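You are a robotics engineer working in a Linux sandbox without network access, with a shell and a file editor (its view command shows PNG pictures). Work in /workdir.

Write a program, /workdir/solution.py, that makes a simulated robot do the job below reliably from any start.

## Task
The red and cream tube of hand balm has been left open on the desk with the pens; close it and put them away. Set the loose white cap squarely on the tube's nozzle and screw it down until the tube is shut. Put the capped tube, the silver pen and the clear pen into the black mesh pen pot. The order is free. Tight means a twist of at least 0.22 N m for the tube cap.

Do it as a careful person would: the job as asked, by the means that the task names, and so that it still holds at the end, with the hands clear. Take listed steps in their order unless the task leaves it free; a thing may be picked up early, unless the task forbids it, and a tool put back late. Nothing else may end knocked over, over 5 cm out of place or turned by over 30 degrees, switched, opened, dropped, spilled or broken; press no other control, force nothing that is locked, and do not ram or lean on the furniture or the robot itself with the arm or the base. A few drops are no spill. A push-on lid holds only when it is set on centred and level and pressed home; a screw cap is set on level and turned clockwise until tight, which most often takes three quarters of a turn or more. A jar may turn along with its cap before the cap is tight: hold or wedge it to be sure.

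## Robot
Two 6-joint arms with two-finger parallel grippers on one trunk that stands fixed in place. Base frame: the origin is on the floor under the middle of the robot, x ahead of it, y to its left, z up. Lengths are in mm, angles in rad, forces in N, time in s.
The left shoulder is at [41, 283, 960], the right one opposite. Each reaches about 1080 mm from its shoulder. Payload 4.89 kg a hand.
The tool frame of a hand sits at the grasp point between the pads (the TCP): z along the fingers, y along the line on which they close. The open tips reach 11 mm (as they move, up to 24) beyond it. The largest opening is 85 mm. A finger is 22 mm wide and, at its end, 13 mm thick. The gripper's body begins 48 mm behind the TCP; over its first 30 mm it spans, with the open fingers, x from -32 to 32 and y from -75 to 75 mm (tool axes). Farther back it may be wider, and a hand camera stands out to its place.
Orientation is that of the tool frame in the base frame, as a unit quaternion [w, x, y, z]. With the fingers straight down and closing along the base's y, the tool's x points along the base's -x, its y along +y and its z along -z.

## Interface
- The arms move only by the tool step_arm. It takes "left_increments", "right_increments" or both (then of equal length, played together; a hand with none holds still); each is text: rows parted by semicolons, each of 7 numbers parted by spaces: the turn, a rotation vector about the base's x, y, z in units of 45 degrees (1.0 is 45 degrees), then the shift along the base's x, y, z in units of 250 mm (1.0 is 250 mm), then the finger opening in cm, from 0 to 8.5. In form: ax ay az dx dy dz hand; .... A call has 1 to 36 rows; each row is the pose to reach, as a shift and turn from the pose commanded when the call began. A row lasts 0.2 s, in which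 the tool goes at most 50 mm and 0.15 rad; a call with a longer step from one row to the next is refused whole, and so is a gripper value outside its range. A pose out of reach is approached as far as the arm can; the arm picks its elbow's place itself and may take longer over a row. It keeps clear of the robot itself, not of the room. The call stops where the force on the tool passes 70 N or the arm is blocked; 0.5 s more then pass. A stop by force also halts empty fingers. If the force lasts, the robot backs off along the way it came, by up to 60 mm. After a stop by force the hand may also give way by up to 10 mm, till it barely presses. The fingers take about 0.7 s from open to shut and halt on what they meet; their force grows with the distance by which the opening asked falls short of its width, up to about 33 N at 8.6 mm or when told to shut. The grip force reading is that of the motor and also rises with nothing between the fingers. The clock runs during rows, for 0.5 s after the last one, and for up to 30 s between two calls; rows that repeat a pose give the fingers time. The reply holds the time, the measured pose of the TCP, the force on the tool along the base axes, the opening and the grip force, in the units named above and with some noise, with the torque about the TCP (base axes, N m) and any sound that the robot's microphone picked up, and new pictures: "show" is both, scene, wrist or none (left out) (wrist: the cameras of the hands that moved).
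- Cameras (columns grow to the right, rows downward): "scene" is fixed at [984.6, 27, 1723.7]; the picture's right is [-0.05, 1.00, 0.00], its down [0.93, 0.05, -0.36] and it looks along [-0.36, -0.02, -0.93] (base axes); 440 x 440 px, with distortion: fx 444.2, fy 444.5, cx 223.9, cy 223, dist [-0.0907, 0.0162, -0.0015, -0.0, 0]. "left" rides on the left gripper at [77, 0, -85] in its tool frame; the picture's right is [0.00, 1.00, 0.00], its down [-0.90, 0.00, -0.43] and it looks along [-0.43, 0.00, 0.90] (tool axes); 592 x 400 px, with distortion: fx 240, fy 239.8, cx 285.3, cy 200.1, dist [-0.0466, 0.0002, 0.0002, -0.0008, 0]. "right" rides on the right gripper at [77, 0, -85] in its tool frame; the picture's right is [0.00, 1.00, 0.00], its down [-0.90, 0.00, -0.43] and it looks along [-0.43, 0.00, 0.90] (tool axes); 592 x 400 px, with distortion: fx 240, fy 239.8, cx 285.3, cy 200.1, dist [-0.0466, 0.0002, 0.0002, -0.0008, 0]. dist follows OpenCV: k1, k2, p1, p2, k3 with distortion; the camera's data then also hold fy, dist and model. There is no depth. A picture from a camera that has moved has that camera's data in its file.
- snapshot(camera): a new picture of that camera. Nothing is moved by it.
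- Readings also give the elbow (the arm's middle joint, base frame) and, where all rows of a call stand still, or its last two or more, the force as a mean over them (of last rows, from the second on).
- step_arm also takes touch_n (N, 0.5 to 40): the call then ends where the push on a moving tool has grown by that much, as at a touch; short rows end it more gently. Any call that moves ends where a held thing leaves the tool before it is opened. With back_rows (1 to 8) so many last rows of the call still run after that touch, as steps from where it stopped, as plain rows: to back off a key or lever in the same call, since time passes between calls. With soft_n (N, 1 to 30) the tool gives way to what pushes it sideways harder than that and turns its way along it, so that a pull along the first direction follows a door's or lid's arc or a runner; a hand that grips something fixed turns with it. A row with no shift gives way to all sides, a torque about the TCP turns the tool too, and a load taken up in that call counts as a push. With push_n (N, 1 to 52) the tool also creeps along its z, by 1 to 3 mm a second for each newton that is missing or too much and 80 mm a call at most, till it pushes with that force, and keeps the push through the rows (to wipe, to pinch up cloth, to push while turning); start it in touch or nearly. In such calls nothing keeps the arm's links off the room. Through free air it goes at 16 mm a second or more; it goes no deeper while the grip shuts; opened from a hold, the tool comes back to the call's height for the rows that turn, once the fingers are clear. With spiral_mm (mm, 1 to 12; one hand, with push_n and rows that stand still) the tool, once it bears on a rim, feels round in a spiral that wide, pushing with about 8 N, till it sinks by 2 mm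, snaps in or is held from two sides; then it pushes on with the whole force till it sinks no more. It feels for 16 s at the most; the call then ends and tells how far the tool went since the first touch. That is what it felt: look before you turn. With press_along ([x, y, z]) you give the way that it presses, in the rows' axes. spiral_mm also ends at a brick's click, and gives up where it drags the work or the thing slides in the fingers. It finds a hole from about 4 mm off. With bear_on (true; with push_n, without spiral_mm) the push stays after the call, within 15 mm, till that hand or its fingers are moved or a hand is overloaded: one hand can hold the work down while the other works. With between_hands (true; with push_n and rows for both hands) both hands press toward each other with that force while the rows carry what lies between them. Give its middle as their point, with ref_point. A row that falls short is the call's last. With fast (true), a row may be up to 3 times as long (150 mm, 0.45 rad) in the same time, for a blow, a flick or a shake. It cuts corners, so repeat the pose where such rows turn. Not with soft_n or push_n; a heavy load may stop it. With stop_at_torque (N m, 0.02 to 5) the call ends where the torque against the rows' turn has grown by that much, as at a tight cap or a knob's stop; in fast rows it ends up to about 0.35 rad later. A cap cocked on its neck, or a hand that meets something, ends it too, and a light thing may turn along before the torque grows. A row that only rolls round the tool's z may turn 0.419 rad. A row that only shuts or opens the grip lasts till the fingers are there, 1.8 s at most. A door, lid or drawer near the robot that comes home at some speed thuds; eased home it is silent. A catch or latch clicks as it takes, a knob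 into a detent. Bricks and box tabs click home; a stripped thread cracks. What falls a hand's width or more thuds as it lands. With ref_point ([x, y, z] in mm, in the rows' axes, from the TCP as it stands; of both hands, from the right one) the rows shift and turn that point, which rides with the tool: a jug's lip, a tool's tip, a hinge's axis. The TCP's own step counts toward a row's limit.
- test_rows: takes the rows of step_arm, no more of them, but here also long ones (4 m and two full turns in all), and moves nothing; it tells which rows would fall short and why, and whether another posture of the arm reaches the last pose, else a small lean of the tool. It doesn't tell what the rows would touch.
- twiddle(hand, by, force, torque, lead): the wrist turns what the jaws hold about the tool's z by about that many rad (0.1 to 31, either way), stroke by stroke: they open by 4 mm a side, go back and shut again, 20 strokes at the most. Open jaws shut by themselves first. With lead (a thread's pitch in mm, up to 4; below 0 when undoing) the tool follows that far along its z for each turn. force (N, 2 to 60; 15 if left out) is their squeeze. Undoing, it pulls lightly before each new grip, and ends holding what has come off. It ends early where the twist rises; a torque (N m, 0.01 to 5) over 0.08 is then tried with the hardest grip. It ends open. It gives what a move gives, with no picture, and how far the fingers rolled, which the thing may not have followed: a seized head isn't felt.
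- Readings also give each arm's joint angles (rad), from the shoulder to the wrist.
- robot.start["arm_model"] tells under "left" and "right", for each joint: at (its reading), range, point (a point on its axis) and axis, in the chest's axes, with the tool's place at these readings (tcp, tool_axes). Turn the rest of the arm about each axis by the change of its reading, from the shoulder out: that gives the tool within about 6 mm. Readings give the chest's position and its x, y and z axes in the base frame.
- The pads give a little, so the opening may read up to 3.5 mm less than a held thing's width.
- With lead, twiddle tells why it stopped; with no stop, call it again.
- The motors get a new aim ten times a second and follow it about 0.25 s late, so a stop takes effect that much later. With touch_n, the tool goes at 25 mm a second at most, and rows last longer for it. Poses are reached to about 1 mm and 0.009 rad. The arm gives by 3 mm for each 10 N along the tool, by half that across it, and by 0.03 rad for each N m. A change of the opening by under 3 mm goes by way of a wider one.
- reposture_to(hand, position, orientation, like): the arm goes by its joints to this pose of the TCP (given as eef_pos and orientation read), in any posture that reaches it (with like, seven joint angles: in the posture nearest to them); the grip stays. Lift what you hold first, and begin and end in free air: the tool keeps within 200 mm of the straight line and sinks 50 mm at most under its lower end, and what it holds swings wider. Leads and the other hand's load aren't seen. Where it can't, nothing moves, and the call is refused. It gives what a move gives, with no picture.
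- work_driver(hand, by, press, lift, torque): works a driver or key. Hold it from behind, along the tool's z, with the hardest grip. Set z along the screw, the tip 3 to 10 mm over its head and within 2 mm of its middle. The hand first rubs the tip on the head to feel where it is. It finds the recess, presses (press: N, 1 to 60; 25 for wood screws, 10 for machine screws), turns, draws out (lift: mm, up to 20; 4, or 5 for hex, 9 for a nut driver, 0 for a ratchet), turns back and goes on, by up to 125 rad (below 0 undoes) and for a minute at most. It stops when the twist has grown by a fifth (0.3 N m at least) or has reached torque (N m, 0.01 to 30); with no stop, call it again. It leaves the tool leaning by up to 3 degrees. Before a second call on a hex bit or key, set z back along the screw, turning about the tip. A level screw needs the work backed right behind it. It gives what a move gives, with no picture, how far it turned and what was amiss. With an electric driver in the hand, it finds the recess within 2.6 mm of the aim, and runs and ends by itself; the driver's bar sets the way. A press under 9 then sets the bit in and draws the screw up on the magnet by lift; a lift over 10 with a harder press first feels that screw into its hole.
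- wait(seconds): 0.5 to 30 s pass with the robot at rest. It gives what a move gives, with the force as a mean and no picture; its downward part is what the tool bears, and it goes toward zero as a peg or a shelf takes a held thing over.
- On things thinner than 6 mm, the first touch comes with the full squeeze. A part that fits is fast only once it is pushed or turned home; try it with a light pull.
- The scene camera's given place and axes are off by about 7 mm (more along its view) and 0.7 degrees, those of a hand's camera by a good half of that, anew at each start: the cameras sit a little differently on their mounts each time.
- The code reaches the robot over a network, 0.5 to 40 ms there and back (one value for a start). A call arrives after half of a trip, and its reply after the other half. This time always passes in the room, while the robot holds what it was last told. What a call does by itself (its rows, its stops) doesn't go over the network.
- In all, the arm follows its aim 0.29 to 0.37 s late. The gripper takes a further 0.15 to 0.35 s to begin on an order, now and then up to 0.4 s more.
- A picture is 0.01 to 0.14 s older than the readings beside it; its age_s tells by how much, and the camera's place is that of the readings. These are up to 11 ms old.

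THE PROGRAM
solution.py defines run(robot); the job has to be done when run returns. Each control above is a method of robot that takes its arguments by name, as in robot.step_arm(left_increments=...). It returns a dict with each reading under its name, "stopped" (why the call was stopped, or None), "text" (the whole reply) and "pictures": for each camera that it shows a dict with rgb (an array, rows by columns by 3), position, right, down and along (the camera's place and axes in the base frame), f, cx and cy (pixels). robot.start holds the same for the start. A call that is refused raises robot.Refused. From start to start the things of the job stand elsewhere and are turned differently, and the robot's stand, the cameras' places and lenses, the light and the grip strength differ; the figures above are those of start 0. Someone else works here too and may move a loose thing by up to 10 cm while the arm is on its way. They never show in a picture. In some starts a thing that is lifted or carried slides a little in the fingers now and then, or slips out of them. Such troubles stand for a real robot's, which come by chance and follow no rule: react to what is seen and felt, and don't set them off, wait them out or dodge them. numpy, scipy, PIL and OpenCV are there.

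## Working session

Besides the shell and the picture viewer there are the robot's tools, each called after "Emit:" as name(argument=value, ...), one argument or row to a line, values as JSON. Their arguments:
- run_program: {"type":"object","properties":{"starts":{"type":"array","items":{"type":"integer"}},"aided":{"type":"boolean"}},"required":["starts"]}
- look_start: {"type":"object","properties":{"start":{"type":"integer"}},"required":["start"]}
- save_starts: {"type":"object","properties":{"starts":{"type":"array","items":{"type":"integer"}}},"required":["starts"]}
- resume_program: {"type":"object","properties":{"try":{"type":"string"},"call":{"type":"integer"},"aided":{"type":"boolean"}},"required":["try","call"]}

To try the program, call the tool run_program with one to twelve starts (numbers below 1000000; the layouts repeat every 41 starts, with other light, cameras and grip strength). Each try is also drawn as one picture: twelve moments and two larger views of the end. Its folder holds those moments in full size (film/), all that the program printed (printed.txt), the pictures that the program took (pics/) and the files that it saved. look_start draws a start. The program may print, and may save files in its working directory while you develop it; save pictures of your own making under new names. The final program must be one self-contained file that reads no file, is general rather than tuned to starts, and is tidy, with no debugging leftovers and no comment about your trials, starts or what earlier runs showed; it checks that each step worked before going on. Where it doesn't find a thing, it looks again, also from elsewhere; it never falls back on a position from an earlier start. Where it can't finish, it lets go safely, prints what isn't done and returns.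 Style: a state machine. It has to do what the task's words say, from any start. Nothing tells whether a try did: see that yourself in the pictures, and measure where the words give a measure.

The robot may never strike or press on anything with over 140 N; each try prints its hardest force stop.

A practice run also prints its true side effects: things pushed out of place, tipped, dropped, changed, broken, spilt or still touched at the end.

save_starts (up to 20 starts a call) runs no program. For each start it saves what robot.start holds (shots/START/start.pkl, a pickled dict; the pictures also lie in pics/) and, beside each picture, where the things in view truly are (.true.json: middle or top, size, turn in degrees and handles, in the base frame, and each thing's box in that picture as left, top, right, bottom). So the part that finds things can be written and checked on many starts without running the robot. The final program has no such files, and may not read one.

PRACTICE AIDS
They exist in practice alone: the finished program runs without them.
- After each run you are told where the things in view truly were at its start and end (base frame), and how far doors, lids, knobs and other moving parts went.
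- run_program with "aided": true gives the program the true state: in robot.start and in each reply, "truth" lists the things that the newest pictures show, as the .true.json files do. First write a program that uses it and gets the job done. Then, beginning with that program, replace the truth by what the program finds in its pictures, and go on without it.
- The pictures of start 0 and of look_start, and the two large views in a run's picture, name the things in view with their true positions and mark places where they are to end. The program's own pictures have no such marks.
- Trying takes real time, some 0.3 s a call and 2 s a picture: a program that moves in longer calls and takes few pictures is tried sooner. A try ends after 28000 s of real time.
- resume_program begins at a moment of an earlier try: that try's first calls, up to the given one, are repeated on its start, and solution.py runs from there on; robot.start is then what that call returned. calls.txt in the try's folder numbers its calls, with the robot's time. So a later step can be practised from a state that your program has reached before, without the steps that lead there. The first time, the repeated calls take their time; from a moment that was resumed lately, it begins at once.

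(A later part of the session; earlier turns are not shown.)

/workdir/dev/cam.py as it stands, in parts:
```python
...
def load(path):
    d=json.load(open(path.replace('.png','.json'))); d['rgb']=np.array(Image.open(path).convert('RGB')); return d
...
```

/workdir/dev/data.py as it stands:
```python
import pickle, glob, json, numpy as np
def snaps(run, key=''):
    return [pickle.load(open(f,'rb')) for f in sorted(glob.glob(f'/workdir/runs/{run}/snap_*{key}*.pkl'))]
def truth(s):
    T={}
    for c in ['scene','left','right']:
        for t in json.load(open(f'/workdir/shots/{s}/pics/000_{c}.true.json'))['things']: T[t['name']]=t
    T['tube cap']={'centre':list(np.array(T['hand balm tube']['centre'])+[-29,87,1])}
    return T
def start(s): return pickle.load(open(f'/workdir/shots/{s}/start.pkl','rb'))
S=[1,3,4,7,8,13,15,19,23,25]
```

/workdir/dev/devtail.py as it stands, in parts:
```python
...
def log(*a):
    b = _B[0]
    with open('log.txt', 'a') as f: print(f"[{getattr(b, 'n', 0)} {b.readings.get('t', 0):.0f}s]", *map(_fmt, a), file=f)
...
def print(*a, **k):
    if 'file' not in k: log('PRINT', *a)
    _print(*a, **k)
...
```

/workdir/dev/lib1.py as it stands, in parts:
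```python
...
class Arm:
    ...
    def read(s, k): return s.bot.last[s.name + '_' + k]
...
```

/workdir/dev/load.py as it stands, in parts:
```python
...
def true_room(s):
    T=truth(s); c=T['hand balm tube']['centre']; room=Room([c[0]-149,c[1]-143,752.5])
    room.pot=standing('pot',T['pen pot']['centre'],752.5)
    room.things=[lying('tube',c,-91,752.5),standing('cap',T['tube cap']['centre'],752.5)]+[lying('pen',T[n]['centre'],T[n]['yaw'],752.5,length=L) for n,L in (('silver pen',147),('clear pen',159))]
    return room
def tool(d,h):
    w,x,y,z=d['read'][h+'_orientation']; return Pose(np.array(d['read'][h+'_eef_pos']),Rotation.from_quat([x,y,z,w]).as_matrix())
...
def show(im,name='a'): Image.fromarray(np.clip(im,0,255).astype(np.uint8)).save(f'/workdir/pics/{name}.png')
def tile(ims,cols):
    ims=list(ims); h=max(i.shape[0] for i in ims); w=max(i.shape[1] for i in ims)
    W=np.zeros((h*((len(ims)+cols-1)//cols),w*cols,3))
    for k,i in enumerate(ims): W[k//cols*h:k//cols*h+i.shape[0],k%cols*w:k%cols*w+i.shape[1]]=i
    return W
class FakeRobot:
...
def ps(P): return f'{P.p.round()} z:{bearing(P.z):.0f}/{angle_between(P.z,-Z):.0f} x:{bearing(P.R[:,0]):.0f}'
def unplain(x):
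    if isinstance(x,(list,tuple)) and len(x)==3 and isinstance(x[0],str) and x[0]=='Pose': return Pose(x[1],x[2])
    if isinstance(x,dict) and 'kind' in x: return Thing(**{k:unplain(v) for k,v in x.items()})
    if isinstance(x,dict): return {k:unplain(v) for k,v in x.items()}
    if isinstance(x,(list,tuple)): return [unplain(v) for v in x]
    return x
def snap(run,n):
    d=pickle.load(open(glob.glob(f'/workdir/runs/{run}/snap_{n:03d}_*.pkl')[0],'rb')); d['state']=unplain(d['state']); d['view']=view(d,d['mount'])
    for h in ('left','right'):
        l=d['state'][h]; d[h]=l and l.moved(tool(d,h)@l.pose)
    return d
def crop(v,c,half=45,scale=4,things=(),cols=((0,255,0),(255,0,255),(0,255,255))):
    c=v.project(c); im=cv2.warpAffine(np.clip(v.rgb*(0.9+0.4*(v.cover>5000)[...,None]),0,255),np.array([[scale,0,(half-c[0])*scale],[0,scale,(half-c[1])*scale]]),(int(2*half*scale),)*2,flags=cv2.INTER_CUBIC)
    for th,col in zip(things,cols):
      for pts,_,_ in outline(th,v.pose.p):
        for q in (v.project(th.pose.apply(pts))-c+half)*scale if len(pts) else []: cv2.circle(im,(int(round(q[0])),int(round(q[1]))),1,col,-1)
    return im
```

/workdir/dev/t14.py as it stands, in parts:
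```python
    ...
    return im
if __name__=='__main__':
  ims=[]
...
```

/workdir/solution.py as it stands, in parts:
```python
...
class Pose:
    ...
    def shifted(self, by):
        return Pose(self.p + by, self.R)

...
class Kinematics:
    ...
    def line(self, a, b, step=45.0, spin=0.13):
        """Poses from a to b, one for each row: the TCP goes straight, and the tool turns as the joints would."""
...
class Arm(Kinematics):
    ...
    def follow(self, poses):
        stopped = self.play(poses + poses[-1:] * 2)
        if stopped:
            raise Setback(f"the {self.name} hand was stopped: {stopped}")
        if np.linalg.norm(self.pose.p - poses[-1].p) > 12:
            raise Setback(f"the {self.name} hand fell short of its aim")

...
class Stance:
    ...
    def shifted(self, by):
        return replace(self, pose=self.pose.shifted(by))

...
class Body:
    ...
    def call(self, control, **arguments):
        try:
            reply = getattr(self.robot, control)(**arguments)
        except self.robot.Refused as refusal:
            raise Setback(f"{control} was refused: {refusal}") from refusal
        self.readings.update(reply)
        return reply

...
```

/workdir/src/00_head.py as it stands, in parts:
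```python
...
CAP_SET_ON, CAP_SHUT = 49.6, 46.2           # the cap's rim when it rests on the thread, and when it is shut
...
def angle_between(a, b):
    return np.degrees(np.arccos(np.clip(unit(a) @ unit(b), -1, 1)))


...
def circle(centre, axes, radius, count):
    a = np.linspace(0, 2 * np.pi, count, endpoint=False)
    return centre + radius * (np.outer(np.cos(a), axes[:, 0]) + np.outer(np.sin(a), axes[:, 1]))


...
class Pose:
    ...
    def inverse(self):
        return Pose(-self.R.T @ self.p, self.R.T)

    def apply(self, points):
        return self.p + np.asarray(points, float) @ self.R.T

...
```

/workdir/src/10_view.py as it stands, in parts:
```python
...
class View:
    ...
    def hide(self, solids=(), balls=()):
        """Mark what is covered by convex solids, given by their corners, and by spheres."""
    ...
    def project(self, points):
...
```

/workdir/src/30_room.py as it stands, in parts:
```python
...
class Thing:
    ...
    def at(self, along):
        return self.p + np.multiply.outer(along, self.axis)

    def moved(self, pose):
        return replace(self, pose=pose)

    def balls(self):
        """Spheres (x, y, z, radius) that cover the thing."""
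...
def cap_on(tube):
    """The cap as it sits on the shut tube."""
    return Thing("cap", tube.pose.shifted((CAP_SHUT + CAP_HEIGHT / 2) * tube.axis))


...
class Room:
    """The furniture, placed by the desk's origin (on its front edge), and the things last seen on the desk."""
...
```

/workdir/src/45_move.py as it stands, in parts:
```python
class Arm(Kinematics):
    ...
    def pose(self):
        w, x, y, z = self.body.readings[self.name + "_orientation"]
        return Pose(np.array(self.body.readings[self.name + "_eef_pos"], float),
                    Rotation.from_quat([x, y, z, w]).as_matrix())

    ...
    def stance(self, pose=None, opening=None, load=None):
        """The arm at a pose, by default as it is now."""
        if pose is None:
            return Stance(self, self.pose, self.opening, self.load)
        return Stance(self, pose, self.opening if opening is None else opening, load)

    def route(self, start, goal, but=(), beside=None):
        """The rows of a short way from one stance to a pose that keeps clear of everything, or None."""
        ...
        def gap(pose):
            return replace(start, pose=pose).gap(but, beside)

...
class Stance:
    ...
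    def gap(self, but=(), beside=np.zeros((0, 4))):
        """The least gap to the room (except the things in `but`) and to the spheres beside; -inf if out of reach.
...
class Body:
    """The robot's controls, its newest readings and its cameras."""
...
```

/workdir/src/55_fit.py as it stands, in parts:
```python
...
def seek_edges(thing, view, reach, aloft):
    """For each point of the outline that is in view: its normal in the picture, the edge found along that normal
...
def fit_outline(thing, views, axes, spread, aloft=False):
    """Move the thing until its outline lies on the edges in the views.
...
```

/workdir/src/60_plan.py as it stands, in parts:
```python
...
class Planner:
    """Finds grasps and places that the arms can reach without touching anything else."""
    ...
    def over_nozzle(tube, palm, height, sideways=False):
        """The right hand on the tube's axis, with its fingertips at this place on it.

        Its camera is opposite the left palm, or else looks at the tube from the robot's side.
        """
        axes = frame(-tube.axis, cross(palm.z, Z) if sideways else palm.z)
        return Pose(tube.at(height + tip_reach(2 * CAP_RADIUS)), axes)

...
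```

```bash
cd /workdir/dev; cat > rep.py <<'EOF'
# truth against belief for every snap of a run
from load import *
NAMES={'hand balm tube':'tube','tube cap':'cap','silver pen':'silver','clear pen':'clear','pen pot':'pot'}
def report(run,lo=0,hi=9999):
    last={}
    for f in sorted(glob.glob(f'/workdir/runs/{run}/snap_*.pkl')):
        n=int(f.split('snap_')[1][:3]); d=pickle.load(open(f,'rb')); st=unplain(d['state']); out=[]
        for t in d['truth'] or []:
            k=NAMES.get(t['name'])
            if not k: continue
            c=np.array(t['centre']); held=False
            for h in ('left','right'):
                l=st[h]
                if l and l.kind==('pen' if k in('silver','clear') else k):
                    q=tool(d,h).inverse().apply(c)
                    if np.linalg.norm(q-l.p)<45:
                        w=l.moved(tool(d,h)@l.pose); held=True
                        out.append(f'{k} in {h} err{(q-l.p).round(1)} tilt {t["tilt"]}/{angle_between(w.axis,Z):.0f}')
            if not held and (k not in last or np.linalg.norm(last[k]-c)>2.5): out.append(f'{k}@{c.astype(int)}y{t["yaw"]:.0f}t{t["tilt"]}')
            last[k]=c
        if out and lo<=n<=hi: print(n,d['cam'][0],'; '.join(out))
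if __name__=='__main__': report(sys.argv[1],*map(int,sys.argv[2:]))
EOF
cat > lg.sh <<'EOF'
#!/bin/bash
# lg.sh run from to : compact log
awk -v a=${2:-0} -v b=${3:-9999} '{n=substr($1,2)+0; if(n>=a&&n<=b)print}' /workdir/runs/$1/log.txt | grep -v 'STATE' | sed 's/hand balm //g; s/  */ /g; s/\[ /[/g; s/\.0\b//g' | cut -c1-${4:-200}
EOF
chmod +x lg.sh; python3 rep.py 014_start1; ./lg.sh 014_start1 0 215
```

```text
1 s tube@[799  93 759]y-1t82; pot@[793 -30 802]y-168t0; silver@[882 -87 758]y109t0; clear@[917 131 758]y89t0; cap@[770 180 760]y-90t0
46 s cap@[728 174 760]y-91t0
60 r tube in left err[-1.2  0.1 -0.7] tilt 83/83
76 r tube in left err[-1.2  0.3 -0.4] tilt 6/6; cap in right err[-0.1  0.1 -0.2] tilt 6/7
77 l tube in left err[-1.2  0.3 -0.4] tilt 6/6; cap in right err[-0.1  0.1 -0.2] tilt 6/7
80 l tube in left err[-0.   0.  -1.5] tilt 6/7; cap in right err[-0.5 -0.3  0.1] tilt 7/7
81 r tube in left err[-0.   0.  -1.5] tilt 6/7; cap in right err[-0.5 -0.3  0.1] tilt 7/7
86 l tube in left err[-0.  -0.1 -1.1] tilt 7/7; cap in right err[-0.6 -0.1 -0.6] tilt 8/7
88 l tube in left err[ 0.   0.3 -2. ] tilt 7/7; cap@[787 129 893]y-70t7
89 r tube in left err[ 0.   0.3 -2. ] tilt 7/7
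98 s tube in right err[ 0.2 -1.3  1.5] tilt 12/12; cap@[777 -39 960]y-124t12
99 r tube in right err[ 0.2 -1.3  1.5] tilt 12/12
105 s tube@[783 -39 799]y-69t12
107 r cap@[773 -42 851]y-121t12
127 s silver@[ 878 -176  758]y105t0
143 s silver in right err[1.4 0.1 0.4] tilt 79/11
144 r silver in right err[1.4 0.1 0.4] tilt 79/11
150 s silver@[814 -15 825]y43t79
168 s silver@[796 -40 816]y-123t111; clear in left err[ 0.7 -0.8  0.6] tilt 85/11
169 l clear in left err[ 0.7 -0.8  0.6] tilt 85/11
175 s silver@[793 -38 816]y-117t102; clear@[818 -41 831]y-20t85
[26 44s] calibrated {'scene': array([1.3, 8.6, 4.1, 0.6, 0.9, -0. ]), 'left': array([2.9, -0.2, 4.4, -0.1, 0.5, 0.1]), 'right': array([0.1, 4.8, 7.7, 0.1, 0.2, -0.3])} [654. -50. 753.] 0.36
[27 44s] seen <pot [794.1 -32.1 753. ] ax 0/0 s 0.84> <tube [798.3 90. 759.3] ax -91/82 s 0.82> <cap [769. 178.6 760.5] ax 0/0 s 1.00> <pen [915. 127.9 757.5] ax 88/90 s 0.45 L153> <pen [879.2 -88. 75
[27 44s] shift left ([769. 178.6 774.9] z -0/0 x 90) ([729. 175. 774.9] z 0/0 x 90)
[29 67s] again <cap [769. 178.6 760.5] ax 0/0 s 1.00> <cap [769.5 178.8 760.5] ax 0/0 s 0.95>
[33 73s] touch [-1.1 -1.8 0.1]
[37 79s] grip [-0.4 0.4 2.9] 23.80
[46 95s] seen <pot [794.3 -32.1 753. ] ax 0/0 s 0.91> <tube [798.2 90. 759.3] ax -91/82 s 0.81> <cap [727.1 173.1 760.5] ax 0/0 s 0.95> <pen [914.9 125.4 757.5] ax 88/90 s 0.45 L153> <pen [879.2 -88. 
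[48 102s] again <tube [798.2 90. 759.3] ax -91/82 s 0.81> <tube [798.6 90.9 759.3] ax -91/82 s 0.91>
[54 111s] touch [0.8 -1. -0. ]
[56 114s] grip [-0. -0.1 3.3] 27.80
[57 116s] capping ([731.1 341.6 824.2] z -51/14 x -50) ([727.1 173.1 774.9] z -180/0 x -120) ([794. 150. 858.] z -107/90 x -107) ([784.9 120.2 975.6] z 73/6 x 163)
[60 123s] again <cap [727.1 173.1 760.5] ax 0/0 s 0.95> <cap [728.3 173.3 760.5] ax 0/0 s 1.00>
[66 132s] touch [-0.1 0.5 0.1]
[70 138s] grip [0.1 0.1 2.9] 23.60
[77 151s] tube in hand <tube [-15.5 -0.1 16.7] ax 0/84 s 0.81> ([-16.8 0.1 17.7] z -0/97 x -90) 0.71
[81 156s] cap in hand <cap [0.1 0.1 17.3] ax -34/180 s 0.95> ([0.2 0. 17.9] z -141/0 x -120) 0.84
[84 160s] pre 56.94 tube:[789, 135, 841]t6 tube cap:[787, 127, 906]t8
[85 164s] set True 49.23 tube:[789, 135, 840]t7 tube cap:[787, 128, 897]t8 [0.6, -0.2, 1.2]
[87 191s] call twiddle the twist at the wrist rose to the torque asked for []
[87 191s] twiddle the twist at the wrist rose to the torque asked for 5.58 4 27.60 tube:[789, 136, 840]t7 tube cap:[787, 129, 893]t7
[89 191s] tube in hand <tube [-16.8 0.1 17.7] ax -0/83 s 0.71> ([-15.5 0.6 16.3] z -1/97 x -91) 0.67
[89 191s] shut 44.42 0.96 [0.1 -0.5 51.9]
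[96 209s] stow right ([771.6 -40. 880.3] z 21/12 x -160) 104.00
[99 212s] pot <pot [794.3 -32.1 753. ] ax 0/0 s 0.91> <pot [793.8 -31.3 753. ] ax 0/0 s 0.87>
[101 219s] lowered [-0.3 -0.4 -1.4]
[105 226s] seen <pot [794.4 -32.1 753. ] ax 0/0 s 0.80> <pen [914.9 125.4 757.5] ax 88/90 s 0.45 L153> <pen [879.2 -88. 757.5] ax 108/90 s 0.45 L153> []
[107 232s] pen <pen [880.5 -85.7 757.5] ax 109/90 s 1.00 L148> 0.6545875
[107 232s] shift right ([887. -104.6 776.8] z 180/0 x -71) ([884.2 -194.3 776.8] z 0/0 x -75)
[109 239s] again <pen [880.5 -85.7 757.5] ax 109/90 s 1.00 L148> <pen [880.5 -85.7 757.5] ax 108/90 s 1.00 L148>
[115 248s] touch [0.6 0.3 0.1]
[118 252s] grip [-0.1 -0.3 1.3] 10.50
[127 269s] seen <pot [794.3 -32.2 753. ] ax 0/0 s 0.81> <pen [914.9 125.4 757.5] ax 88/90 s 0.45 L153> <pen [877.5 -178. 757.5] ax 104/90 s 0.45 L153> []
[129 275s] pen <pen [876.7 -174.9 757.5] ax 105/90 s 1.00 L149> 0.8047508
[129 275s] take right ([864. -128.7 779. ] z -75/18 x -75)
[131 279s] again <pen [876.7 -174.9 757.5] ax 105/90 s 1.00 L149> <pen [876.2 -175. 757.5] ax 105/90 s 1.00 L149>
[136 287s] touch [-0.6 -0.9 -0.2]
[140 292s] grip [0.1 -0.1 0.5] 10.50
[141 294s] stow right ([803. -25.1 880.2] z 40/61 x -139) 112.00
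[144 299s] pot <pot [794.3 -32.2 753. ] ax 0/0 s 0.81> <pot [794.2 -31.5 753. ] ax 0/0 s 0.83>
[146 307s] lowered [0.5 0.7 0.8]
[150 314s] seen <pot [794.4 -32.1 753. ] ax 0/0 s 0.80> <pen [914.9 125.4 757.5] ax 88/90 s 0.45 L153> <pen [1065.4 195.5 757.5] ax 96/90 s 0.17 L153> []
[152 321s] pen <pen [916.1 131.6 757.5] ax 88/90 s 1.00 L159> 1.0276024
[152 321s] take left ([918. 187.5 779.2] z -92/26 x -92)
[155 329s] again <pen [916.1 131.6 757.5] ax 88/90 s 1.00 L159> <pen [916.1 131.6 757.5] ax 89/90 s 1.00 L159>
[161 337s] touch [-0.2 -1.3 0.1]
[165 343s] grip [-0. -0.1 1.1] 10.50
[166 345s] stow left ([810.3 -58.9 891.1] z 45/59 x -155) 112.00
[169 350s] pot <pot [794.4 -32.1 753. ] ax 0/0 s 0.80> <pot [793.1 -30.9 753. ] ax 0/0 s 0.89>
[171 358s] lowered [-0.7 -0.3 0.6]
[175 366s] seen <pot [794.4 -32.1 753. ] ax 0/0 s 0.81> <pen [1065.4 195.5 757.5] ax 96/90 s 0.16 L153> []
[178 374s] pen None None
[180 376s] pen <pen [1063.8 209.4 757.5] ax -84/90 s 0.60 L148> -0.48601782
[180 376s] PRINT Setback: the pen can't be reached
[185 407s] seen <pot [794.4 -31.9 753. ] ax 0/0 s 0.80> <pen [1065.4 195.5 757.5] ax 96/90 s 0.17 L153> []
[188 416s] pen None None
[191 426s] pen None None
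[193 430s] pen None None
[193 430s] PRINT Setback: a pen is not where it was seen
[198 438s] seen <pot [794.4 -31.9 753. ] ax 0/0 s 0.78> <pen [1065.4 195.5 757.5] ax 96/90 s 0.17 L153> []
[201 448s] pen None None
[204 459s] pen None None
[206 462s] pen <pen [1064.1 214.7 757.5] ax -83/90 s 0.63 L154> -0.1653409
[206 462s] PRINT Setback: the pen can't be reached
[211 495s] seen <pot [794.2 -31.8 753. ] ax 0/0 s 0.77> <pen [1065.4 195.5 757.5] ax 96/90 s 0.17 L153> []
[214 505s] pen <pen [1064. 230.9 757.5] ax -89/90 s 0.82 L162> -0.72191405
[214 505s] PRINT Setback: the pen can't be reached
```

```bash
cd /workdir/dev; python3 rep.py 014_start4 0 220; ./lg.sh 014_start4 27 215 170 | grep -v -E 'again|touch|\] pot|calib'
```

```text
1 s tube@[849  43 759]y-1t82; pot@[ 921 -220  802]y49t0; silver@[ 927 -100  758]y24t0; clear@[969  30 758]y-89t0
5 l cap@[820 130 760]y-90t0
69 l cap@[802 102 760]y-83t0
81 r tube in left err[-1.1 -0.8 -1. ] tilt 82/82
95 r tube in left err[-0.9 -0.9 -1.1] tilt 17/16; cap in right err[ 0.9 -0.1 -1. ] tilt 15/16
96 l tube in left err[-0.9 -0.9 -1.1] tilt 17/16; cap in right err[ 0.9 -0.1 -1. ] tilt 15/16
99 l tube in left err[-0.7  0.7  1.7] tilt 17/19; cap in right err[ 0.7  0.2 -0.6] tilt 19/19
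100 r tube in left err[-0.7  0.7  1.7] tilt 17/19; cap in right err[ 0.7  0.2 -0.6] tilt 19/19
105 l tube in left err[-1.7  0.4  1.7] tilt 18/19; cap in right err[-0.6  0.4  0.8] tilt 18/19
107 l tube in left err[-1.6  0.3  1.6] tilt 19/19; cap@[833  23 869]y-60t19
108 r tube in left err[-1.6  0.3  1.6] tilt 19/19
116 s tube in right err[-1.3  0.7  2. ] tilt 14/12; cap@[ 901 -226  958]y-126t14
117 r tube in right err[-1.3  0.7  2. ] tilt 14/12
123 s tube@[ 907 -219  799]y-80t11
126 r cap@[ 897 -221  851]y-125t11
143 s silver@[ 943 -111  758]y43t120
167 s silver@[901 -77 758]y89t60
182 s silver in left err[2.5 0.  0.2] tilt 79/11
183 l silver in left err[2.5 0.  0.2] tilt 79/11
189 s silver@[ 939 -201  825]y52t79
[28 58s] seen <pot [921.1 -219.6 752.7] ax 0/0 s 0.78> <tube [849.5 41.1 759. ] ax -92/82 s 0.86> <cap [820.5 129.8 760.2] ax 0/0 s 1.00> <pen [968.4 14.3 757.2] ax 92/90
[28 58s] shift left ([820.5 129.8 774.6] z -0/0 x 90) ([802. 102. 774.6] z 0/0 x 90)
[40 79s] grip [-0.7 -1. 2.4] 24.20
[41 82s] call step_arm stopped in row 7 (left hand): the held thing left the tool; the commanded pose is now the measured one []
[41 82s] PRINT Setback: the left hand was stopped: stopped in row 7 (left hand): the held thing left the tool; the commanded pose is now the measured one
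[46 89s] seen <pot [921. -219.5 752.7] ax 0/0 s 0.73> <tube [849.4 41.1 759. ] ax -92/82 s 0.87> <cap [821.6 130.8 760.2] ax 0/0 s 0.92> <pen [927.4 -99.7 757.2] ax 24/90
[46 89s] shift left ([821.6 130.8 774.6] z -0/0 x 90) ([802. 102. 774.6] z 0/0 x 90)
[58 110s] grip [-0.2 0. 3.9] 23.60
[67 126s] seen <pot [920.9 -219.4 752.7] ax 0/0 s 0.76> <tube [849.5 41.1 759. ] ax -92/82 s 0.85> <cap [802.6 101.9 760.2] ax 0/0 s 1.00> <pen [927.4 -99.7 757.2] ax 24/
[77 144s] grip [0.9 -0.1 3.4] 28.30
[78 146s] capping ([932.9 191. 824. ] z -89/14 x -90) ([802.6 101.9 774.6] z -180/0 x -120) ([842. 50. 837.7] z -107/80 x -107) ([825.4 1.7 948.2] z 72/16 x 163)
[90 165s] grip [-0.2 -0.1 3.3] 24.30
[96 176s] tube in hand <tube [-15.4 0.9 16.8] ax 0/84 s 0.85> ([-15.5 -0.9 14.9] z 0/99 x -88) 0.69
[100 181s] cap in hand <cap [-0.2 -0.1 17.7] ax 0/180 s 1.00> ([0.8 -0.3 16.6] z 6/0 x -120) 0.77
[103 185s] pre 56.97 tube:[838, 38, 819]t17 tube cap:[833, 20, 881]t19
[104 188s] set True 49.47 tube:[839, 39, 818]t18 tube cap:[833, 23, 873]t18 [0.8, -0.6, 0.9]
[106 216s] call twiddle the twist at the wrist rose to the torque asked for []
[106 216s] twiddle the twist at the wrist rose to the torque asked for 5.66 4 28.30 tube:[839, 39, 818]t19 tube cap:[833, 23, 869]t19
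[108 216s] tube in hand <tube [-15.5 -0.9 14.9] ax 0/81 s 0.69> ([-15.5 -1.1 17.3] z -1/97 x -89) 0.70
[108 216s] shut 42.16 0.86 [-0.4 -0.9 49.7]
[114 230s] stow right ([897.7 -225.8 879.2] z 19/12 x -172) 104.00
[119 241s] lowered [-0.3 -1.2 1.3]
[123 248s] seen <pot [920.8 -219.9 752.7] ax 0/0 s 0.81> <pen [927.4 -99.7 757.2] ax 24/90 s 0.45 L153> <pen [968.4 14.3 757.2] ax 92/90 s 0.45 L153> []
[126 257s] pen <pen [929.9 -98.6 757.2] ax 24/90 s 1.00 L151> 0.80912876
[126 257s] shift right ([957.5 -88.1 778.5] z 36/22 x -144) ([877. -43.8 778.5] z 90/22 x -90)
[138 280s] grip [0.3 -0.6 3.2] 10.20
[139 282s] PRINT Setback: the pen has slipped out
[143 289s] seen <pot [920.7 -219.9 752.7] ax 0/0 s 0.81> <pen [941. -112.4 757.2] ax 44/90 s 0.45 L153> <pen [968.4 14.3 757.2] ax 92/90 s 0.45 L153> []
[145 297s] pen <pen [945.2 -109.2 757.2] ax 43/90 s 1.00 L150> 0.16125846
[145 297s] shift right ([956.2 -98.9 778.2] z 43/12 x 43) ([902. -57.9 778.2] z 90/12 x 90)
[158 322s] grip [-0.1 0.5 1.2] 10.50
[167 338s] seen <pot [920.9 -219.8 752.7] ax 0/0 s 0.78> <pen [900. -75.5 757.2] ax 88/90 s 0.45 L153> <pen [968.4 22.2 757.2] ax 88/90 s 0.45 L153> []
[169 346s] pen <pen [901.5 -74.3 757.2] ax 89/90 s 1.00 L149> 0.1731199
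[169 346s] take left ([902.1 -23.4 778.8] z -91/26 x -91)
[178 364s] grip [-0.1 0.4 1.7] 10.50
[179 366s] stow left ([924.9 -190. 881.3] z -25/59 x 175) 112.00
[185 380s] lowered [0.2 0.9 0.8]
[189 387s] seen <pot [920.9 -219.5 752.7] ax 0/0 s 0.74> <pen [968.4 14.3 757.2] ax 92/90 s 0.45 L153> <pen [830.6 307.9 757.2] ax 132/90 s 0.20 L153> []
[191 393s] pen None None
[193 396s] pen None None
[195 398s] pen None None
[195 398s] PRINT Setback: a pen is not where it was seen
[199 405s] seen <pot [920.9 -219.7 752.7] ax 0/0 s 0.74> <pen [968.4 22.2 757.2] ax 88/90 s 0.45 L153> <pen [830.6 307.9 757.2] ax 132/90 s 0.19 L153> []
[201 411s] pen None None
[203 413s] pen None None
[205 416s] pen None None
[205 416s] PRINT Setback: a pen is not where it was seen
[209 423s] seen <pot [921. -219.6 752.7] ax 0/0 s 0.71> <pen [968.4 14.3 757.2] ax 92/90 s 0.45 L153> <pen [830.6 307.9 757.2] ax 132/90 s 0.20 L153> []
[211 429s] pen None None
[213 431s] pen None None
[215 434s] pen None None
[215 434s] PRINT Setback: a pen is not where it was seen
```

```bash
cd /workdir/dev; python3 rep.py 014_start25 0 345; ./lg.sh 014_start25 27 345 150 | grep -v -E 'again|touch|calib|grip|seen'
```

```text
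1 s tube@[899  93 759]y-1t82; pot@[916 -81 802]y-161t0; silver@[1043  -40  758]y-142t0; clear@[1012  131  758]y-80t0
5 l cap@[870 180 760]y-90t0
51 l cap@[806 103 760]y-90t0
65 r tube in left err[ 0.2 -0.9 -0.1] tilt 83/82
80 r tube in left err[ 0.9 -0.7 -0.6] tilt 16/16; cap in right err[ 1.5 -0.4 -1.7] tilt 16/16
81 l tube in left err[ 0.9 -0.7 -0.6] tilt 16/16; cap in right err[ 1.5 -0.4 -1.7] tilt 16/16
84 l tube in left err[-0.4 -0.8  1.9] tilt 16/19; cap in right err[ 1.3 -0.1 -0.6] tilt 19/19
85 r tube in left err[-0.4 -0.8  1.9] tilt 16/19; cap in right err[ 1.3 -0.1 -0.6] tilt 19/19
93 l tube in left err[-1.  -0.4  1.5] tilt 16/19; cap in right err[ 0.6 -2.5 -0.2] tilt 19/19
96 l tube in left err[ 0.2  0.3 -4.6] tilt 21/19; cap@[854  74 871]y163t21
97 r tube in left err[ 0.2  0.3 -4.6] tilt 21/19
104 s tube@[840 116 759]y-112t82
106 l cap@[791 136 766]y121t82
122 r tube in left err[-0.2  0.8 -0.6] tilt 21/21; cap@[893  68 868]y-104t21
123 l tube in left err[-0.2  0.8 -0.6] tilt 21/21
127 l tube in left err[0.3 0.7 0.7] tilt 21/23
129 l tube in left err[ 1.4  1.  -6.6] tilt 22/23; cap@[894  74 871]y163t22
130 r tube in left err[ 1.4  1.  -6.6] tilt 22/23
136 s tube@[903 125 759]y-150t82
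138 l cap@[876 171 766]y81t82
157 s tube@[883 126 759]y-150t82
159 l cap@[856 172 766]y81t82
175 r tube in left err[-1.4  0.1 -0.7] tilt 21/21; cap@[892  70 867]y-105t21
176 l tube in left err[-1.4  0.1 -0.7] tilt 21/21
180 l tube in left err[-0.2  0.8  3.1] tilt 21/25
182 l tube in left err[-0.2  0.8  3.1] tilt 20/25
183 r tube in left err[-0.2  0.8  3.1] tilt 20/25
190 s tube in right err[3.3 0.7 0.8] tilt 8/12; pot@[ 917 -109  802]y-162t0; cap@[898 -87 961]y-178t8
191 r tube in right err[3.3 0.7 0.8] tilt 8/12
193 s tube in right err[3.5 0.7 0.9] tilt 8/12; cap@[ 897 -114  961]y-178t8
194 r tube in right err[ 3.3  0.8 -0.1] tilt 8/12
201 s tube@[ 902 -112  799]y-79t10
204 l cap@[ 893 -114  852]y-177t10
225 s clear@[907 130 758]y-104t0
244 s clear in right err[2.  0.5 0.2] tilt 79/11
245 r clear in right err[2.  0.5 0.2] tilt 79/11
252 s clear@[936 -91 830]y38t78
270 s tube@[ 865 -128  799]y-69t7; pot@[ 883 -124  802]y-165t0; clear@[ 891 -130  821]y-60t106
273 l cap@[ 859 -130  852]y-167t7
325 s silver@[1010   34  758]y-152t0
345 s silver in right err[2.2 0.7 0.5] tilt 85/11
[28 61s] shift left ([870.1 181.7 774.4] z -0/0 x 90) ([806. 103. 774.4] z 0/0 x 90)
[62 123s] capping ([866.2 292.2 823.7] z -90/13 x -90) ([806.1 104.4 774.4] z -180/0 x -120) ([856. 100. 837.5] z -98/80 x -98) ([849.6 50.2 948.5] z 
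[81 154s] tube in hand <tube [-15.2 0.3 16.9] ax -0/84 s 0.90> ([-14. 0.4 14.5] z -1/99 x -88) 0.77
[85 160s] cap in hand <cap [-0.7 0. 17.9] ax -150/180 s 0.92> ([0.5 2.2 16.8] z -138/0 x -120) 0.86
[88 164s] pre 57.08 tube:[855, 86, 820]t16 tube cap:[856, 66, 881]t20
[89 167s] set False 48.19 tube:[855, 86, 820]t16 tube cap:[856, 69, 873]t20 [0.1, 0.2, 0.6]
[91 169s] pre 56.96 tube:[855, 86, 820]t16 tube cap:[855, 68, 882]t19
[92 173s] set True 49.70 tube:[855, 87, 819]t16 tube cap:[855, 71, 875]t19 [0.3, 0.3, 0.5]
[94 193s] twiddle None 6.49 3 27.90 tube:[855, 87, 819]t17 tube cap:[854, 71, 870]t17
[95 248s] call twiddle the twist at the wrist rose to the torque asked for []
[95 248s] twiddle the twist at the wrist rose to the torque asked for 3.53 6 19.20 tube:[855, 93, 821]t21 tube cap:[854, 74, 871]t21
[97 248s] PRINT Setback: the tube has slipped out
[102 262s] call step_arm None ['heard: thud']
[123 297s] tube in hand <tube [-14.7 -1. 17.9] ax 0/84 s 0.86> ([-15.1 -0.9 16.8] z -2/98 x -92) 0.68
[128 345s] call twiddle the twist at the wrist rose to the torque asked for []
[128 345s] twiddle the twist at the wrist rose to the torque asked for 3.18 5 19.30 tube:[895, 94, 821]t22 tube cap:[894, 74, 871]t22
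[130 345s] PRINT Setback: the tube has slipped out
[136 360s] shift left ([894.2 141.6 773.4] z 180/0 x -59) ([873.1 141.7 773.4] z -171/0 x -60)
[176 437s] tube in hand <tube [-15.7 0. 17. ] ax -0/84 s 0.82> ([-16.7 -0.7 13.2] z -1/100 x -90) 0.52
[181 459s] call twiddle the twist at the wrist rose to the torque asked for []
[181 459s] twiddle the twist at the wrist rose to the torque asked for 0.44 2 27.90 tube:[894, 89, 817]t20 tube cap:[893, 71, 867]t20
[183 459s] tube in hand <tube [-16.7 -0.7 13.2] ax -1/80 s 0.52> ([-16.5 -0.6 12.5] z -2/99 x -91) 0.75
[183 459s] shut 44.54 0.84 [-0.8 0.4 52. ]
[188 471s] stow right ([892.9 -88.4 878.8] z 19/12 x -171) 104.00
[191 475s] pot <pot [915.9 -80.7 752.5] ax 0/0 s 1.00> <pot [915.1 -90.3 752.5] ax 0/0 s 0.13>
[191 475s] stow right ([893.1 -116.6 878.8] z 19/12 x -171) 104.00
[194 477s] pot <pot [916.1 -108.9 752.5] ax 0/0 s 0.87> <pot [916.5 -108.6 752.5] ax 0/0 s 0.83>
[196 484s] lowered [-0.1 -1.7 0.4]
[204 503s] pen <pen [1012.9 128.3 757. ] ax -80/90 s 1.00 L162> -0.49656105
[204 503s] shift left ([1004. 180.9 777.7] z -80/40 x 100) ([919.8 179.5 777.7] z -105/40 x 75)
[227 552s] pen <pen [906.7 128.3 757. ] ax -104/90 s 1.00 L162> -0.45490277
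[227 552s] take right ([892.4 72.9 778.7] z 76/26 x 76)
[241 577s] stow right ([926.3 -100.8 895.7] z 40/53 x -139) 112.00
[245 584s] pot <pot [916.6 -109.1 752.5] ax 0/0 s 1.00> <pot [916.7 -107.9 752.5] ax 0/0 s 0.81>
[247 592s] lowered [-0. 1.1 0.6]
[255 610s] pen <pen [1037.5 -44.6 757. ] ax -142/90 s 0.88 L140> -0.65439034
[255 610s] nudge right ([910.4 -70.2 854.4] z 0/15 x 0) [-31.8 -17. 0. ]
[260 625s] pot <pot [916.5 -109.2 752.5] ax 0/0 s 0.98> <pot [917. -108.4 752.5] ax 0/0 s 0.98>
[262 630s] pinch 4.80
[273 656s] pen <pen [1040.7 -42.2 757. ] ax -142/90 s 1.00 L148> -0.6907798
[273 656s] shift right ([1031. -53.8 777.5] z 50/40 x 50) ([993. 20.5 777.5] z 30/40 x 30)
[274 664s] PRINT Setback: the right hand has no clear way
[279 677s] pen <pen [1039.3 -43.3 757. ] ax -142/90 s 1.00 L144> -0.6466348
[279 677s] shift right ([1029.7 -54.9 777.5] z 50/40 x 50) ([993. 20.5 777.5] z 30/40 x 30)
[280 685s] PRINT Setback: the right hand has no clear way
[286 702s] pen <pen [1038.7 -43.8 757. ] ax -142/90 s 1.00 L142> -0.6918776
[286 702s] shift right ([1029.1 -55.4 777.5] z 50/40 x 50) ([993. 20.5 777.5] z 30/40 x 30)
[287 712s] PRINT Setback: the right hand has no clear way
[293 728s] pen <pen [1039.1 -43.5 757. ] ax -142/90 s 1.00 L144> -0.6037785
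[293 728s] shift right ([1029.5 -55. 777.5] z 50/40 x 50) ([993. 20.5 777.5] z 30/40 x 30)
[294 737s] PRINT Setback: the right hand has no clear way
[300 752s] pen <pen [1038.3 -44.1 757. ] ax -142/90 s 1.00 L142> -0.6276753
[300 752s] shift right ([1028.7 -55.7 777.5] z 50/40 x 50) ([993. 20.5 777.5] z 30/40 x 30)
[329 819s] pen <pen [1009. 32.9 757. ] ax -152/90 s 1.00 L150> -0.6071341
[329 819s] take right ([963.4 9.1 778.7] z 28/26 x 28)
[342 846s] stow right ([896.9 -150.1 881.2] z 46/59 x -156) 112.00
```

```bash
cd /workdir/dev; cat > t24.py <<'EOF'
from load import *
def edges_on(im,v,c,half,scale,th,reach=1.5,col=(255,255,0)):
    c=v.project(c); loc,nor,found,size,clear=seek_edges(th,v,reach,True)
    for q,k in zip((found-c+half)*scale,clear): cv2.circle(im,(int(round(q[0])),int(round(q[1]))),2,col if k>0.5 else (255,0,0),1)
    return im
ims=[]
for R,n0,n1,n2 in (('014_start25',80,84,182),('014_start4',95,99,107),('014_start1',76,80,88)):
    side,l,r,l2=snap(R,n0),snap(R,n1),snap(R,n1+1),snap(R,n2)
    cap=fit_outline(l['right'],[l['view'],r['view']],tool(l,'right').R,[4,0.7,4,0.5,1,0],True)
    v=side['view']; v.hide(balls=side['right'].balls())
    ims.append(edges_on(crop(v,l['left'].at(15),50,4,[l['left']]),v,l['left'].at(15),50,4,l['left']))
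    ims.append(edges_on(crop(l['view'],cap.at(-18),50,4,[l['left'],cap]),l['view'],cap.at(-18),50,4,cap))
    ims.append(edges_on(crop(r['view'],cap.p,50,4,[cap]),r['view'],cap.p,50,4,cap))
    ims.append(crop(l2['view'],l2['left'].at(40),50,4,[l2['left'],cap_on(l2['left'])]))
show(tile(ims,4))
EOF
python3 t24.py
```

```text
(no output)
```

View /workdir/pics/a.png

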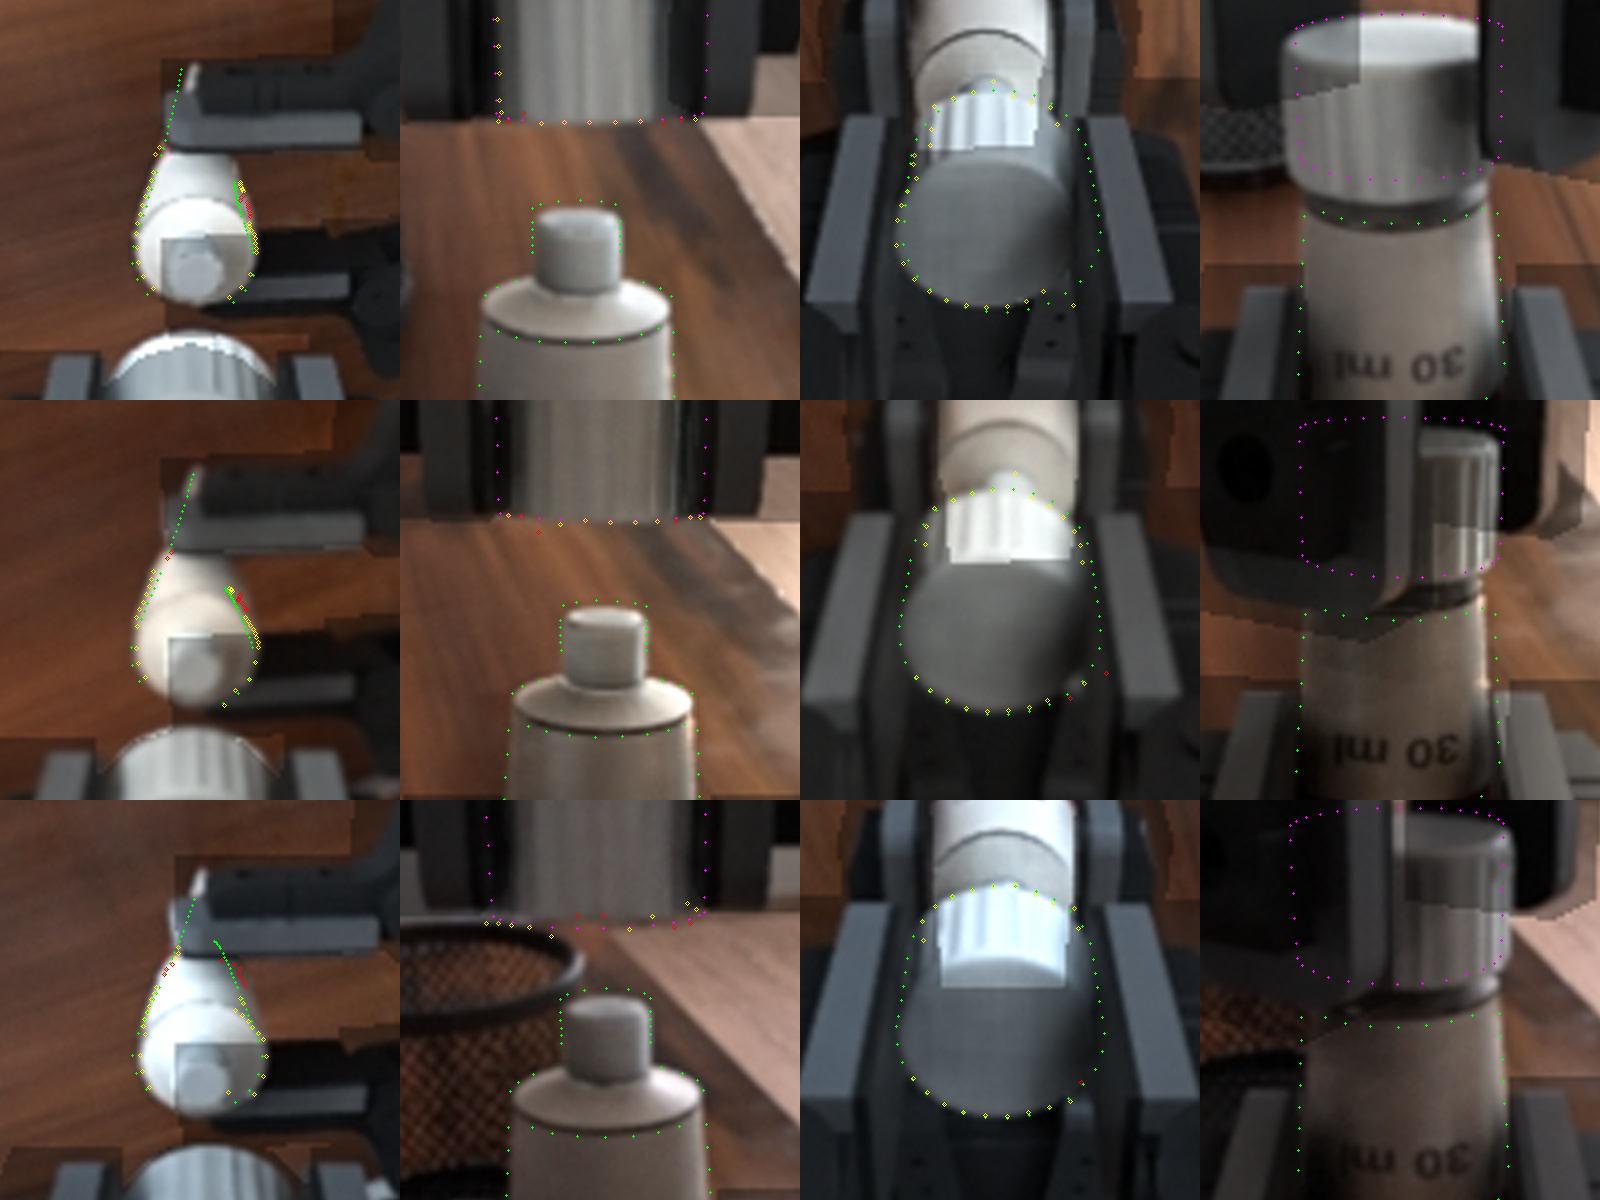

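```bash
cd /workdir/dev; cat >> load.py <<'EOF'
def body_at(run,n):
    d=snap(run,n); b=Body(FakeRobot(d['read'])); o,pot,things,stowed=d['state']['room']; b.room=Room(o); b.room.pot,b.room.things,b.room.stowed=pot,things,stowed
    b.left.load,b.right.load=d['state']['left'],d['state']['right']; return b,Planner(b),d
def put(arm,pose,opening=None):
    q=Rotation.from_matrix(pose.R).as_quat(); r=arm.body.readings; r[arm.name+'_eef_pos']=list(pose.p); r[arm.name+'_orientation']=[q[3],*q[:3]]
    if opening is not None: r[arm.name+'_gripper_width']=opening
EOF
cat > t25.py <<'EOF'
from load import *
b,P,d=body_at('014_start25',183); d2=snap('014_start25',190)
put(b.right,P.over_nozzle(b.left.held,b.left.pose,CAP_SHUT+5),24); b.right.load=d2['state']['right']; b.left.load=None; put(b.left,b.left.home)
goal=tool(d2,'right'); r=b.right.route(b.right.stance(),goal)
for p in [b.right.pose]+r: 
    t=b.right.load.moved(p@b.right.load.pose); print(ps(p),'tail',t.at(-43).round(),round(b.right.stance(p,24,b.right.load).gap(),1))
print(b.room.pot.p)
EOF
python3 t25.py; sed -n 184,191p ../runs/014_start25/calls.txt;  python3 rep.py 014_start16 0 270 | grep -v ' in '; ./lg.sh 014_start16 27 260 130 | grep -v -E 'again|touch|calib|grip|seen'
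```

```text
[892.  60. 886.] z:85/25 x:-98 tail [897. 110. 779.] 24.8
[891.  44. 920.] z:85/25 x:-98 tail [896.  94. 813.] 58.8
[890.  29. 954.] z:85/25 x:-98 tail [894.  78. 847.] 92.7
[888.  13. 988.] z:85/25 x:-98 tail [893.  62. 881.] 102.6
[ 887.   -3. 1022.] z:85/25 x:-98 tail [891.  47. 915.] 105.7
[ 887.  -11. 1018.] z:82/23 x:-105 tail [894.  35. 910.] 92.3
[ 888.  -19. 1015.] z:80/21 x:-112 tail [896.  24. 905.] 79.2
[ 889.  -26. 1011.] z:76/20 x:-118 tail [898.  13. 900.] 66.6
[ 889.  -34. 1008.] z:72/18 x:-125 tail [901.   1. 896.] 54.7
[ 890.  -42. 1004.] z:67/17 x:-131 tail [903. -10. 891.] 44.1
[ 890.  -49. 1001.] z:62/15 x:-138 tail [905. -22. 887.] 35.6
[891. -57. 997.] z:55/14 x:-145 tail [907. -34. 883.] 30.5
[892. -65. 993.] z:47/13 x:-151 tail [910. -45. 879.] 26.6
[892. -73. 990.] z:38/12 x:-158 tail [912. -57. 875.] 22.9
[893. -80. 986.] z:29/12 x:-164 tail [914. -68. 871.] 19.3
[893. -88. 983.] z:19/12 x:-171 tail [917. -80. 867.] 15.9
[915.86 -80.69 752.47]
184 461.6 s step_arm
185 463.3 s step_arm
186 465.2 s step_arm
187 466.8 s step_arm
188 471.2 s step_arm
189 474.6 s step_arm
190 474.6 s snapshot
191 474.7 s snapshot
1 s tube@[899  43 759]y-1t82; pot@[ 896 -104  802]y136t0; silver@[1006 -140  758]y90t0; clear@[1022   38  758]y-175t0
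5 l cap@[870 130 760]y-90t0
52 r cap@[829  53 760]y-90t0
66 s tube@[885  50 759]y-12t82; pot@[ 896 -109  802]y135t0
88 s tube@[877 128 759]y-15t82
149 s tube@[ 887 -117  798]y-67t13
151 r cap@[ 876 -121  851]y-124t13
173 s silver@[ 851 -276  758]y63t0
197 s silver@[914 -93 824]y42t76
223 s clear@[ 919 -130  831]y-92t87
[29 62s] shift left ([869.3 128.4 774.2] z -0/0 x 90) ([828. 52. 774.2] z 0/0 x 90)
[50 101s] shift right ([897.7 16. 775.8] z 88/22 x 88) ([871.9 104.1 775.8] z 75/22 x 75)
[61 122s] call step_arm stopped in row 7 (right hand): the held thing left the tool; the commanded pose is now the measured one []
[61 122s] PRINT Setback: the right hand was stopped: stopped in row 7 (right hand): the held thing left the tool; the commanded po
[66 130s] shift right ([878.5 24.3 775.8] z 77/22 x 77) ([871.9 104.1 775.8] z 75/22 x 75)
[102 195s] capping ([870. 243.2 823.8] z -50/14 x -50) ([827.9 51.4 774.2] z -180/0 x -120) ([893. 100. 837.3] z -98/75 x -98) ([8
[121 227s] tube in hand <tube [-15.7 -0.4 17. ] ax 0/84 s 0.83> ([-18.4 -0.6 16.5] z 1/99 x -89) 0.78
[125 232s] cap in hand <cap [-0.3 -0.4 18.1] ax 0/180 s 1.00> ([0.9 -0.1 16.8] z 179/1 x -120) 0.90
[128 236s] pre 56.18 tube:[891, 91, 815]t22 tube cap:[888, 67, 875]t24
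[129 240s] set True 49.50 tube:[892, 91, 814]t21 tube cap:[888, 71, 868]t22 [0.1, -0.5, 0.7]
[131 268s] call twiddle the twist at the wrist rose to the torque asked for []
[131 268s] twiddle the twist at the wrist rose to the torque asked for 5.71 4 27.20 tube:[892, 91, 814]t23 tube cap:[888, 71, 863]
[133 268s] tube in hand <tube [-18.4 -0.6 16.5] ax 1/81 s 0.78> ([-17.8 -0.6 19. ] z 0/94 x -89) 0.71
[133 268s] shut 44.33 0.94 [-0.7 -0.5 51.8]
[140 285s] stow right ([872.5 -118. 879.1] z 21/12 x -165) 104.00
[143 288s] pot <pot [895.9 -110.1 752.3] ax 0/0 s 0.68> <pot [896.1 -109.9 752.3] ax 0/0 s 0.79>
[145 295s] lowered [0.3 -0.7 -0.2]
[151 309s] pen <pen [1006.9 -137.9 756.8] ax 90/90 s 1.00 L149> 0.9416136
[151 309s] shift right ([1004. -172.7 777.3] z 78/40 x -102) ([835.5 -303.4 777.3] z 60/40 x -120)
[175 365s] pen <pen [852.3 -274.6 756.8] ax 64/90 s 1.00 L149> 0.9691015
[175 365s] take right ([873.6 -231.7 778.3] z -116/18 x -116)
[188 384s] stow right ([903.6 -104.3 879.3] z 40/61 x -140) 112.00
[191 389s] pot <pot [895.9 -110.8 752.3] ax 0/0 s 0.80> <pot [896.2 -109.8 752.3] ax 0/0 s 0.91>
[193 396s] lowered [-0. 0.6 -0.1]
[201 414s] pen <pen [1019.2 35.9 756.8] ax -175/90 s 1.00 L162> -1.1469264
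[201 414s] take left ([961.9 31. 778.5] z 5/26 x 5)
[213 431s] stow left ([901.8 -126.1 895.3] z -18/54 x 154) 112.00
[217 439s] pot <pot [895.9 -110.6 752.3] ax 0/0 s 0.85> <pot [897. -110.3 752.3] ax 0/0 s 0.90>
[219 446s] lowered [-0.2 0.7 1. ]
[226 465s] pen None None
[230 477s] pen None None
[239 498s] pen <pen [1164.7 162.6 756.8] ax 96/90 s 0.65 L154> 0.009229541
[239 498s] PRINT Setback: the pen can't be reached
[248 539s] pen <pen [1164.8 162.1 756.8] ax -84/90 s 0.64 L154> -0.06498766
[248 539s] PRINT Setback: the pen can't be reached
[256 577s] pen <pen [1164.7 162.6 756.8] ax -84/90 s 0.72 L152> -0.03831303
[256 577s] PRINT Setback: the pen can't be reached
```

```bash
cd /workdir/dev; cat > t26.py <<'EOF'
from load import *
b,P,d=body_at('014_start25',183); d2=snap('014_start25',190)
goal=tool(d2,'right')
src=''.join(open(f).read() for f in sorted(glob.glob('/workdir/src/[0-9]*.py')))
src+=f'''
def log(*a): pass
def run(robot):
    b=Body(robot); r=b.right; r.grip=0.0
    def look(tag):
        t=b.call('snapshot',camera='scene')['truth']; print(tag,r.pose.p,[(x['name'],x['centre']) for x in t if x['name'] in('pen pot','hand balm tube')],b.readings['right_wrist_force'])
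    look('start')
    goal=Pose(np.array({goal.p.tolist()}),np.array({goal.R.tolist()}))
    a=r.pose; m=a.shifted(-150*a.z); r.follow(r.line(a,m)); look('up')
    L=r.line(m,goal)
    for k in range(0,len(L),3): r.follow(L[k:k+3]); look(k)
'''
open('/workdir/solution.py','w').write(src)
EOF
python3 t26.py
```

```text
(no output)
```

Emit:
resume_program(
  try="014_start25",
  call=188,
  aided=true,
)

```text
start 25: the program crashed; ended at 392 s after 2 calls; force stops 0; side effects: none; picture: runs/015_start25/film.png
truly, at the start (base frame, mm): hand balm tube middle [899.0, 93.0, 759.0], turned -1.0 degrees; pen pot middle [916.0, -81.0, 802.0], turned -161.0 degrees; silver pen middle [1043.0, -40.0, 758.0], turned -142.0 degrees; clear pen middle [1012.0, 131.0, 758.0], turned -80.0 degrees
truly, at the end (base frame, mm): hand balm tube middle [851.0, 72.0, 759.0], turned 0.0 degrees; pen pot middle [916.0, -81.0, 802.0], turned -161.0 degrees; silver pen middle [1043.0, -40.0, 758.0], turned -142.0 degrees; clear pen middle [1012.0, 131.0, 758.0], turned -80.0 degrees; tube cap middle [987.0, 34.0, 760.0], turned -81.0 degrees; clear pen button middle [1025.0, 54.0, 758.0], slid to -0.0 (shut 0.0, open 4.0); silver pen button middle [986.0, -84.0, 758.0], slid to -0.0 (shut 0.0, open 4.0); usb adapter middle [1187.0, 54.0, 918.0], turned -98.0 degrees; sticky note pad middle [1096.0, 168.0, 757.0], turned -87.0 degrees; volume knob middle [1146.0, 27.0, 778.0], turned to 0.0 degrees (shut 0.0, open 270.0); jack adapter middle [1188.0, 127.0, 919.0], turned -40.0 degrees; mic gain knob middle [1145.0, -43.0, 780.0], turned to 0.0 degrees (shut 0.0, open 270.0); cable clip middle [1172.0, 214.0, 905.0], turned -65.0 degrees; line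 gain knob middle [1144.0, -88.0, 780.0], turned to 0.0 degrees (shut 0.0, open 270.0); audio interface middle [1202.0, -40.0, 777.0], turned -92.0 degrees; monitor screen middle [1228.0, 86.0, 1082.0], turned to -0.0 degrees (shut 0.0, open 16.0)
truly, parts that move: volume knob turns from 0 (shut) to 270 (open) degrees: 0 at the start, 0 to 0 on the way, 0 at the end; mic gain knob turns from 0 (shut) to 270 (open) degrees: 0 at the start, 0 to 0 on the way, 0 at the end; line gain knob turns from 0 (shut) to 270 (open) degrees: 0 at the start, 0 to 0 on the way, 0 at the end; monitor screen turns from 0 (shut) to 16 (open) degrees: -0 at the start, -0 to -0 on the way, -0 at the end; mouse click button slides from 0 (shut) to 1 (open) mm: -0 at the start, -0 to -0 on the way, -0 at the end; laptop second ctrl key slides from 0 (shut) to 1 (open) mm: -0 at the start, -0 to -0 on the way, -0 at the end; laptop fn key slides from 0 (shut) to 1 (open) mm: -0 at the start, -0 to -0 on the way, -0 at the end; laptop second shift key slides from 0 (shut) to 1 (open) mm: -0 at the start, -0 to -0 on the way, -0 at the end
start [910.8  84.6 872.3] [('hand balm tube', [851.0, 72.0, 759.0]), ('pen pot', [916.0, -81.0, 802.0])] [-0.3, 0.1, -0.1]
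Traceback (most recent call last):
  File "solution.py", line 1813, in run
    a=r.pose; m=a.shifted(-150*a.z); r.follow(r.line(a,m)); look('up')
                                     ~~~~~~~~^^^^^^^^^^^^^
  File "solution.py", line 647, in follow
    raise Setback(f"the {self.name} hand fell short of its aim")
<run_path>.Setback: the right hand fell short of its aim
```

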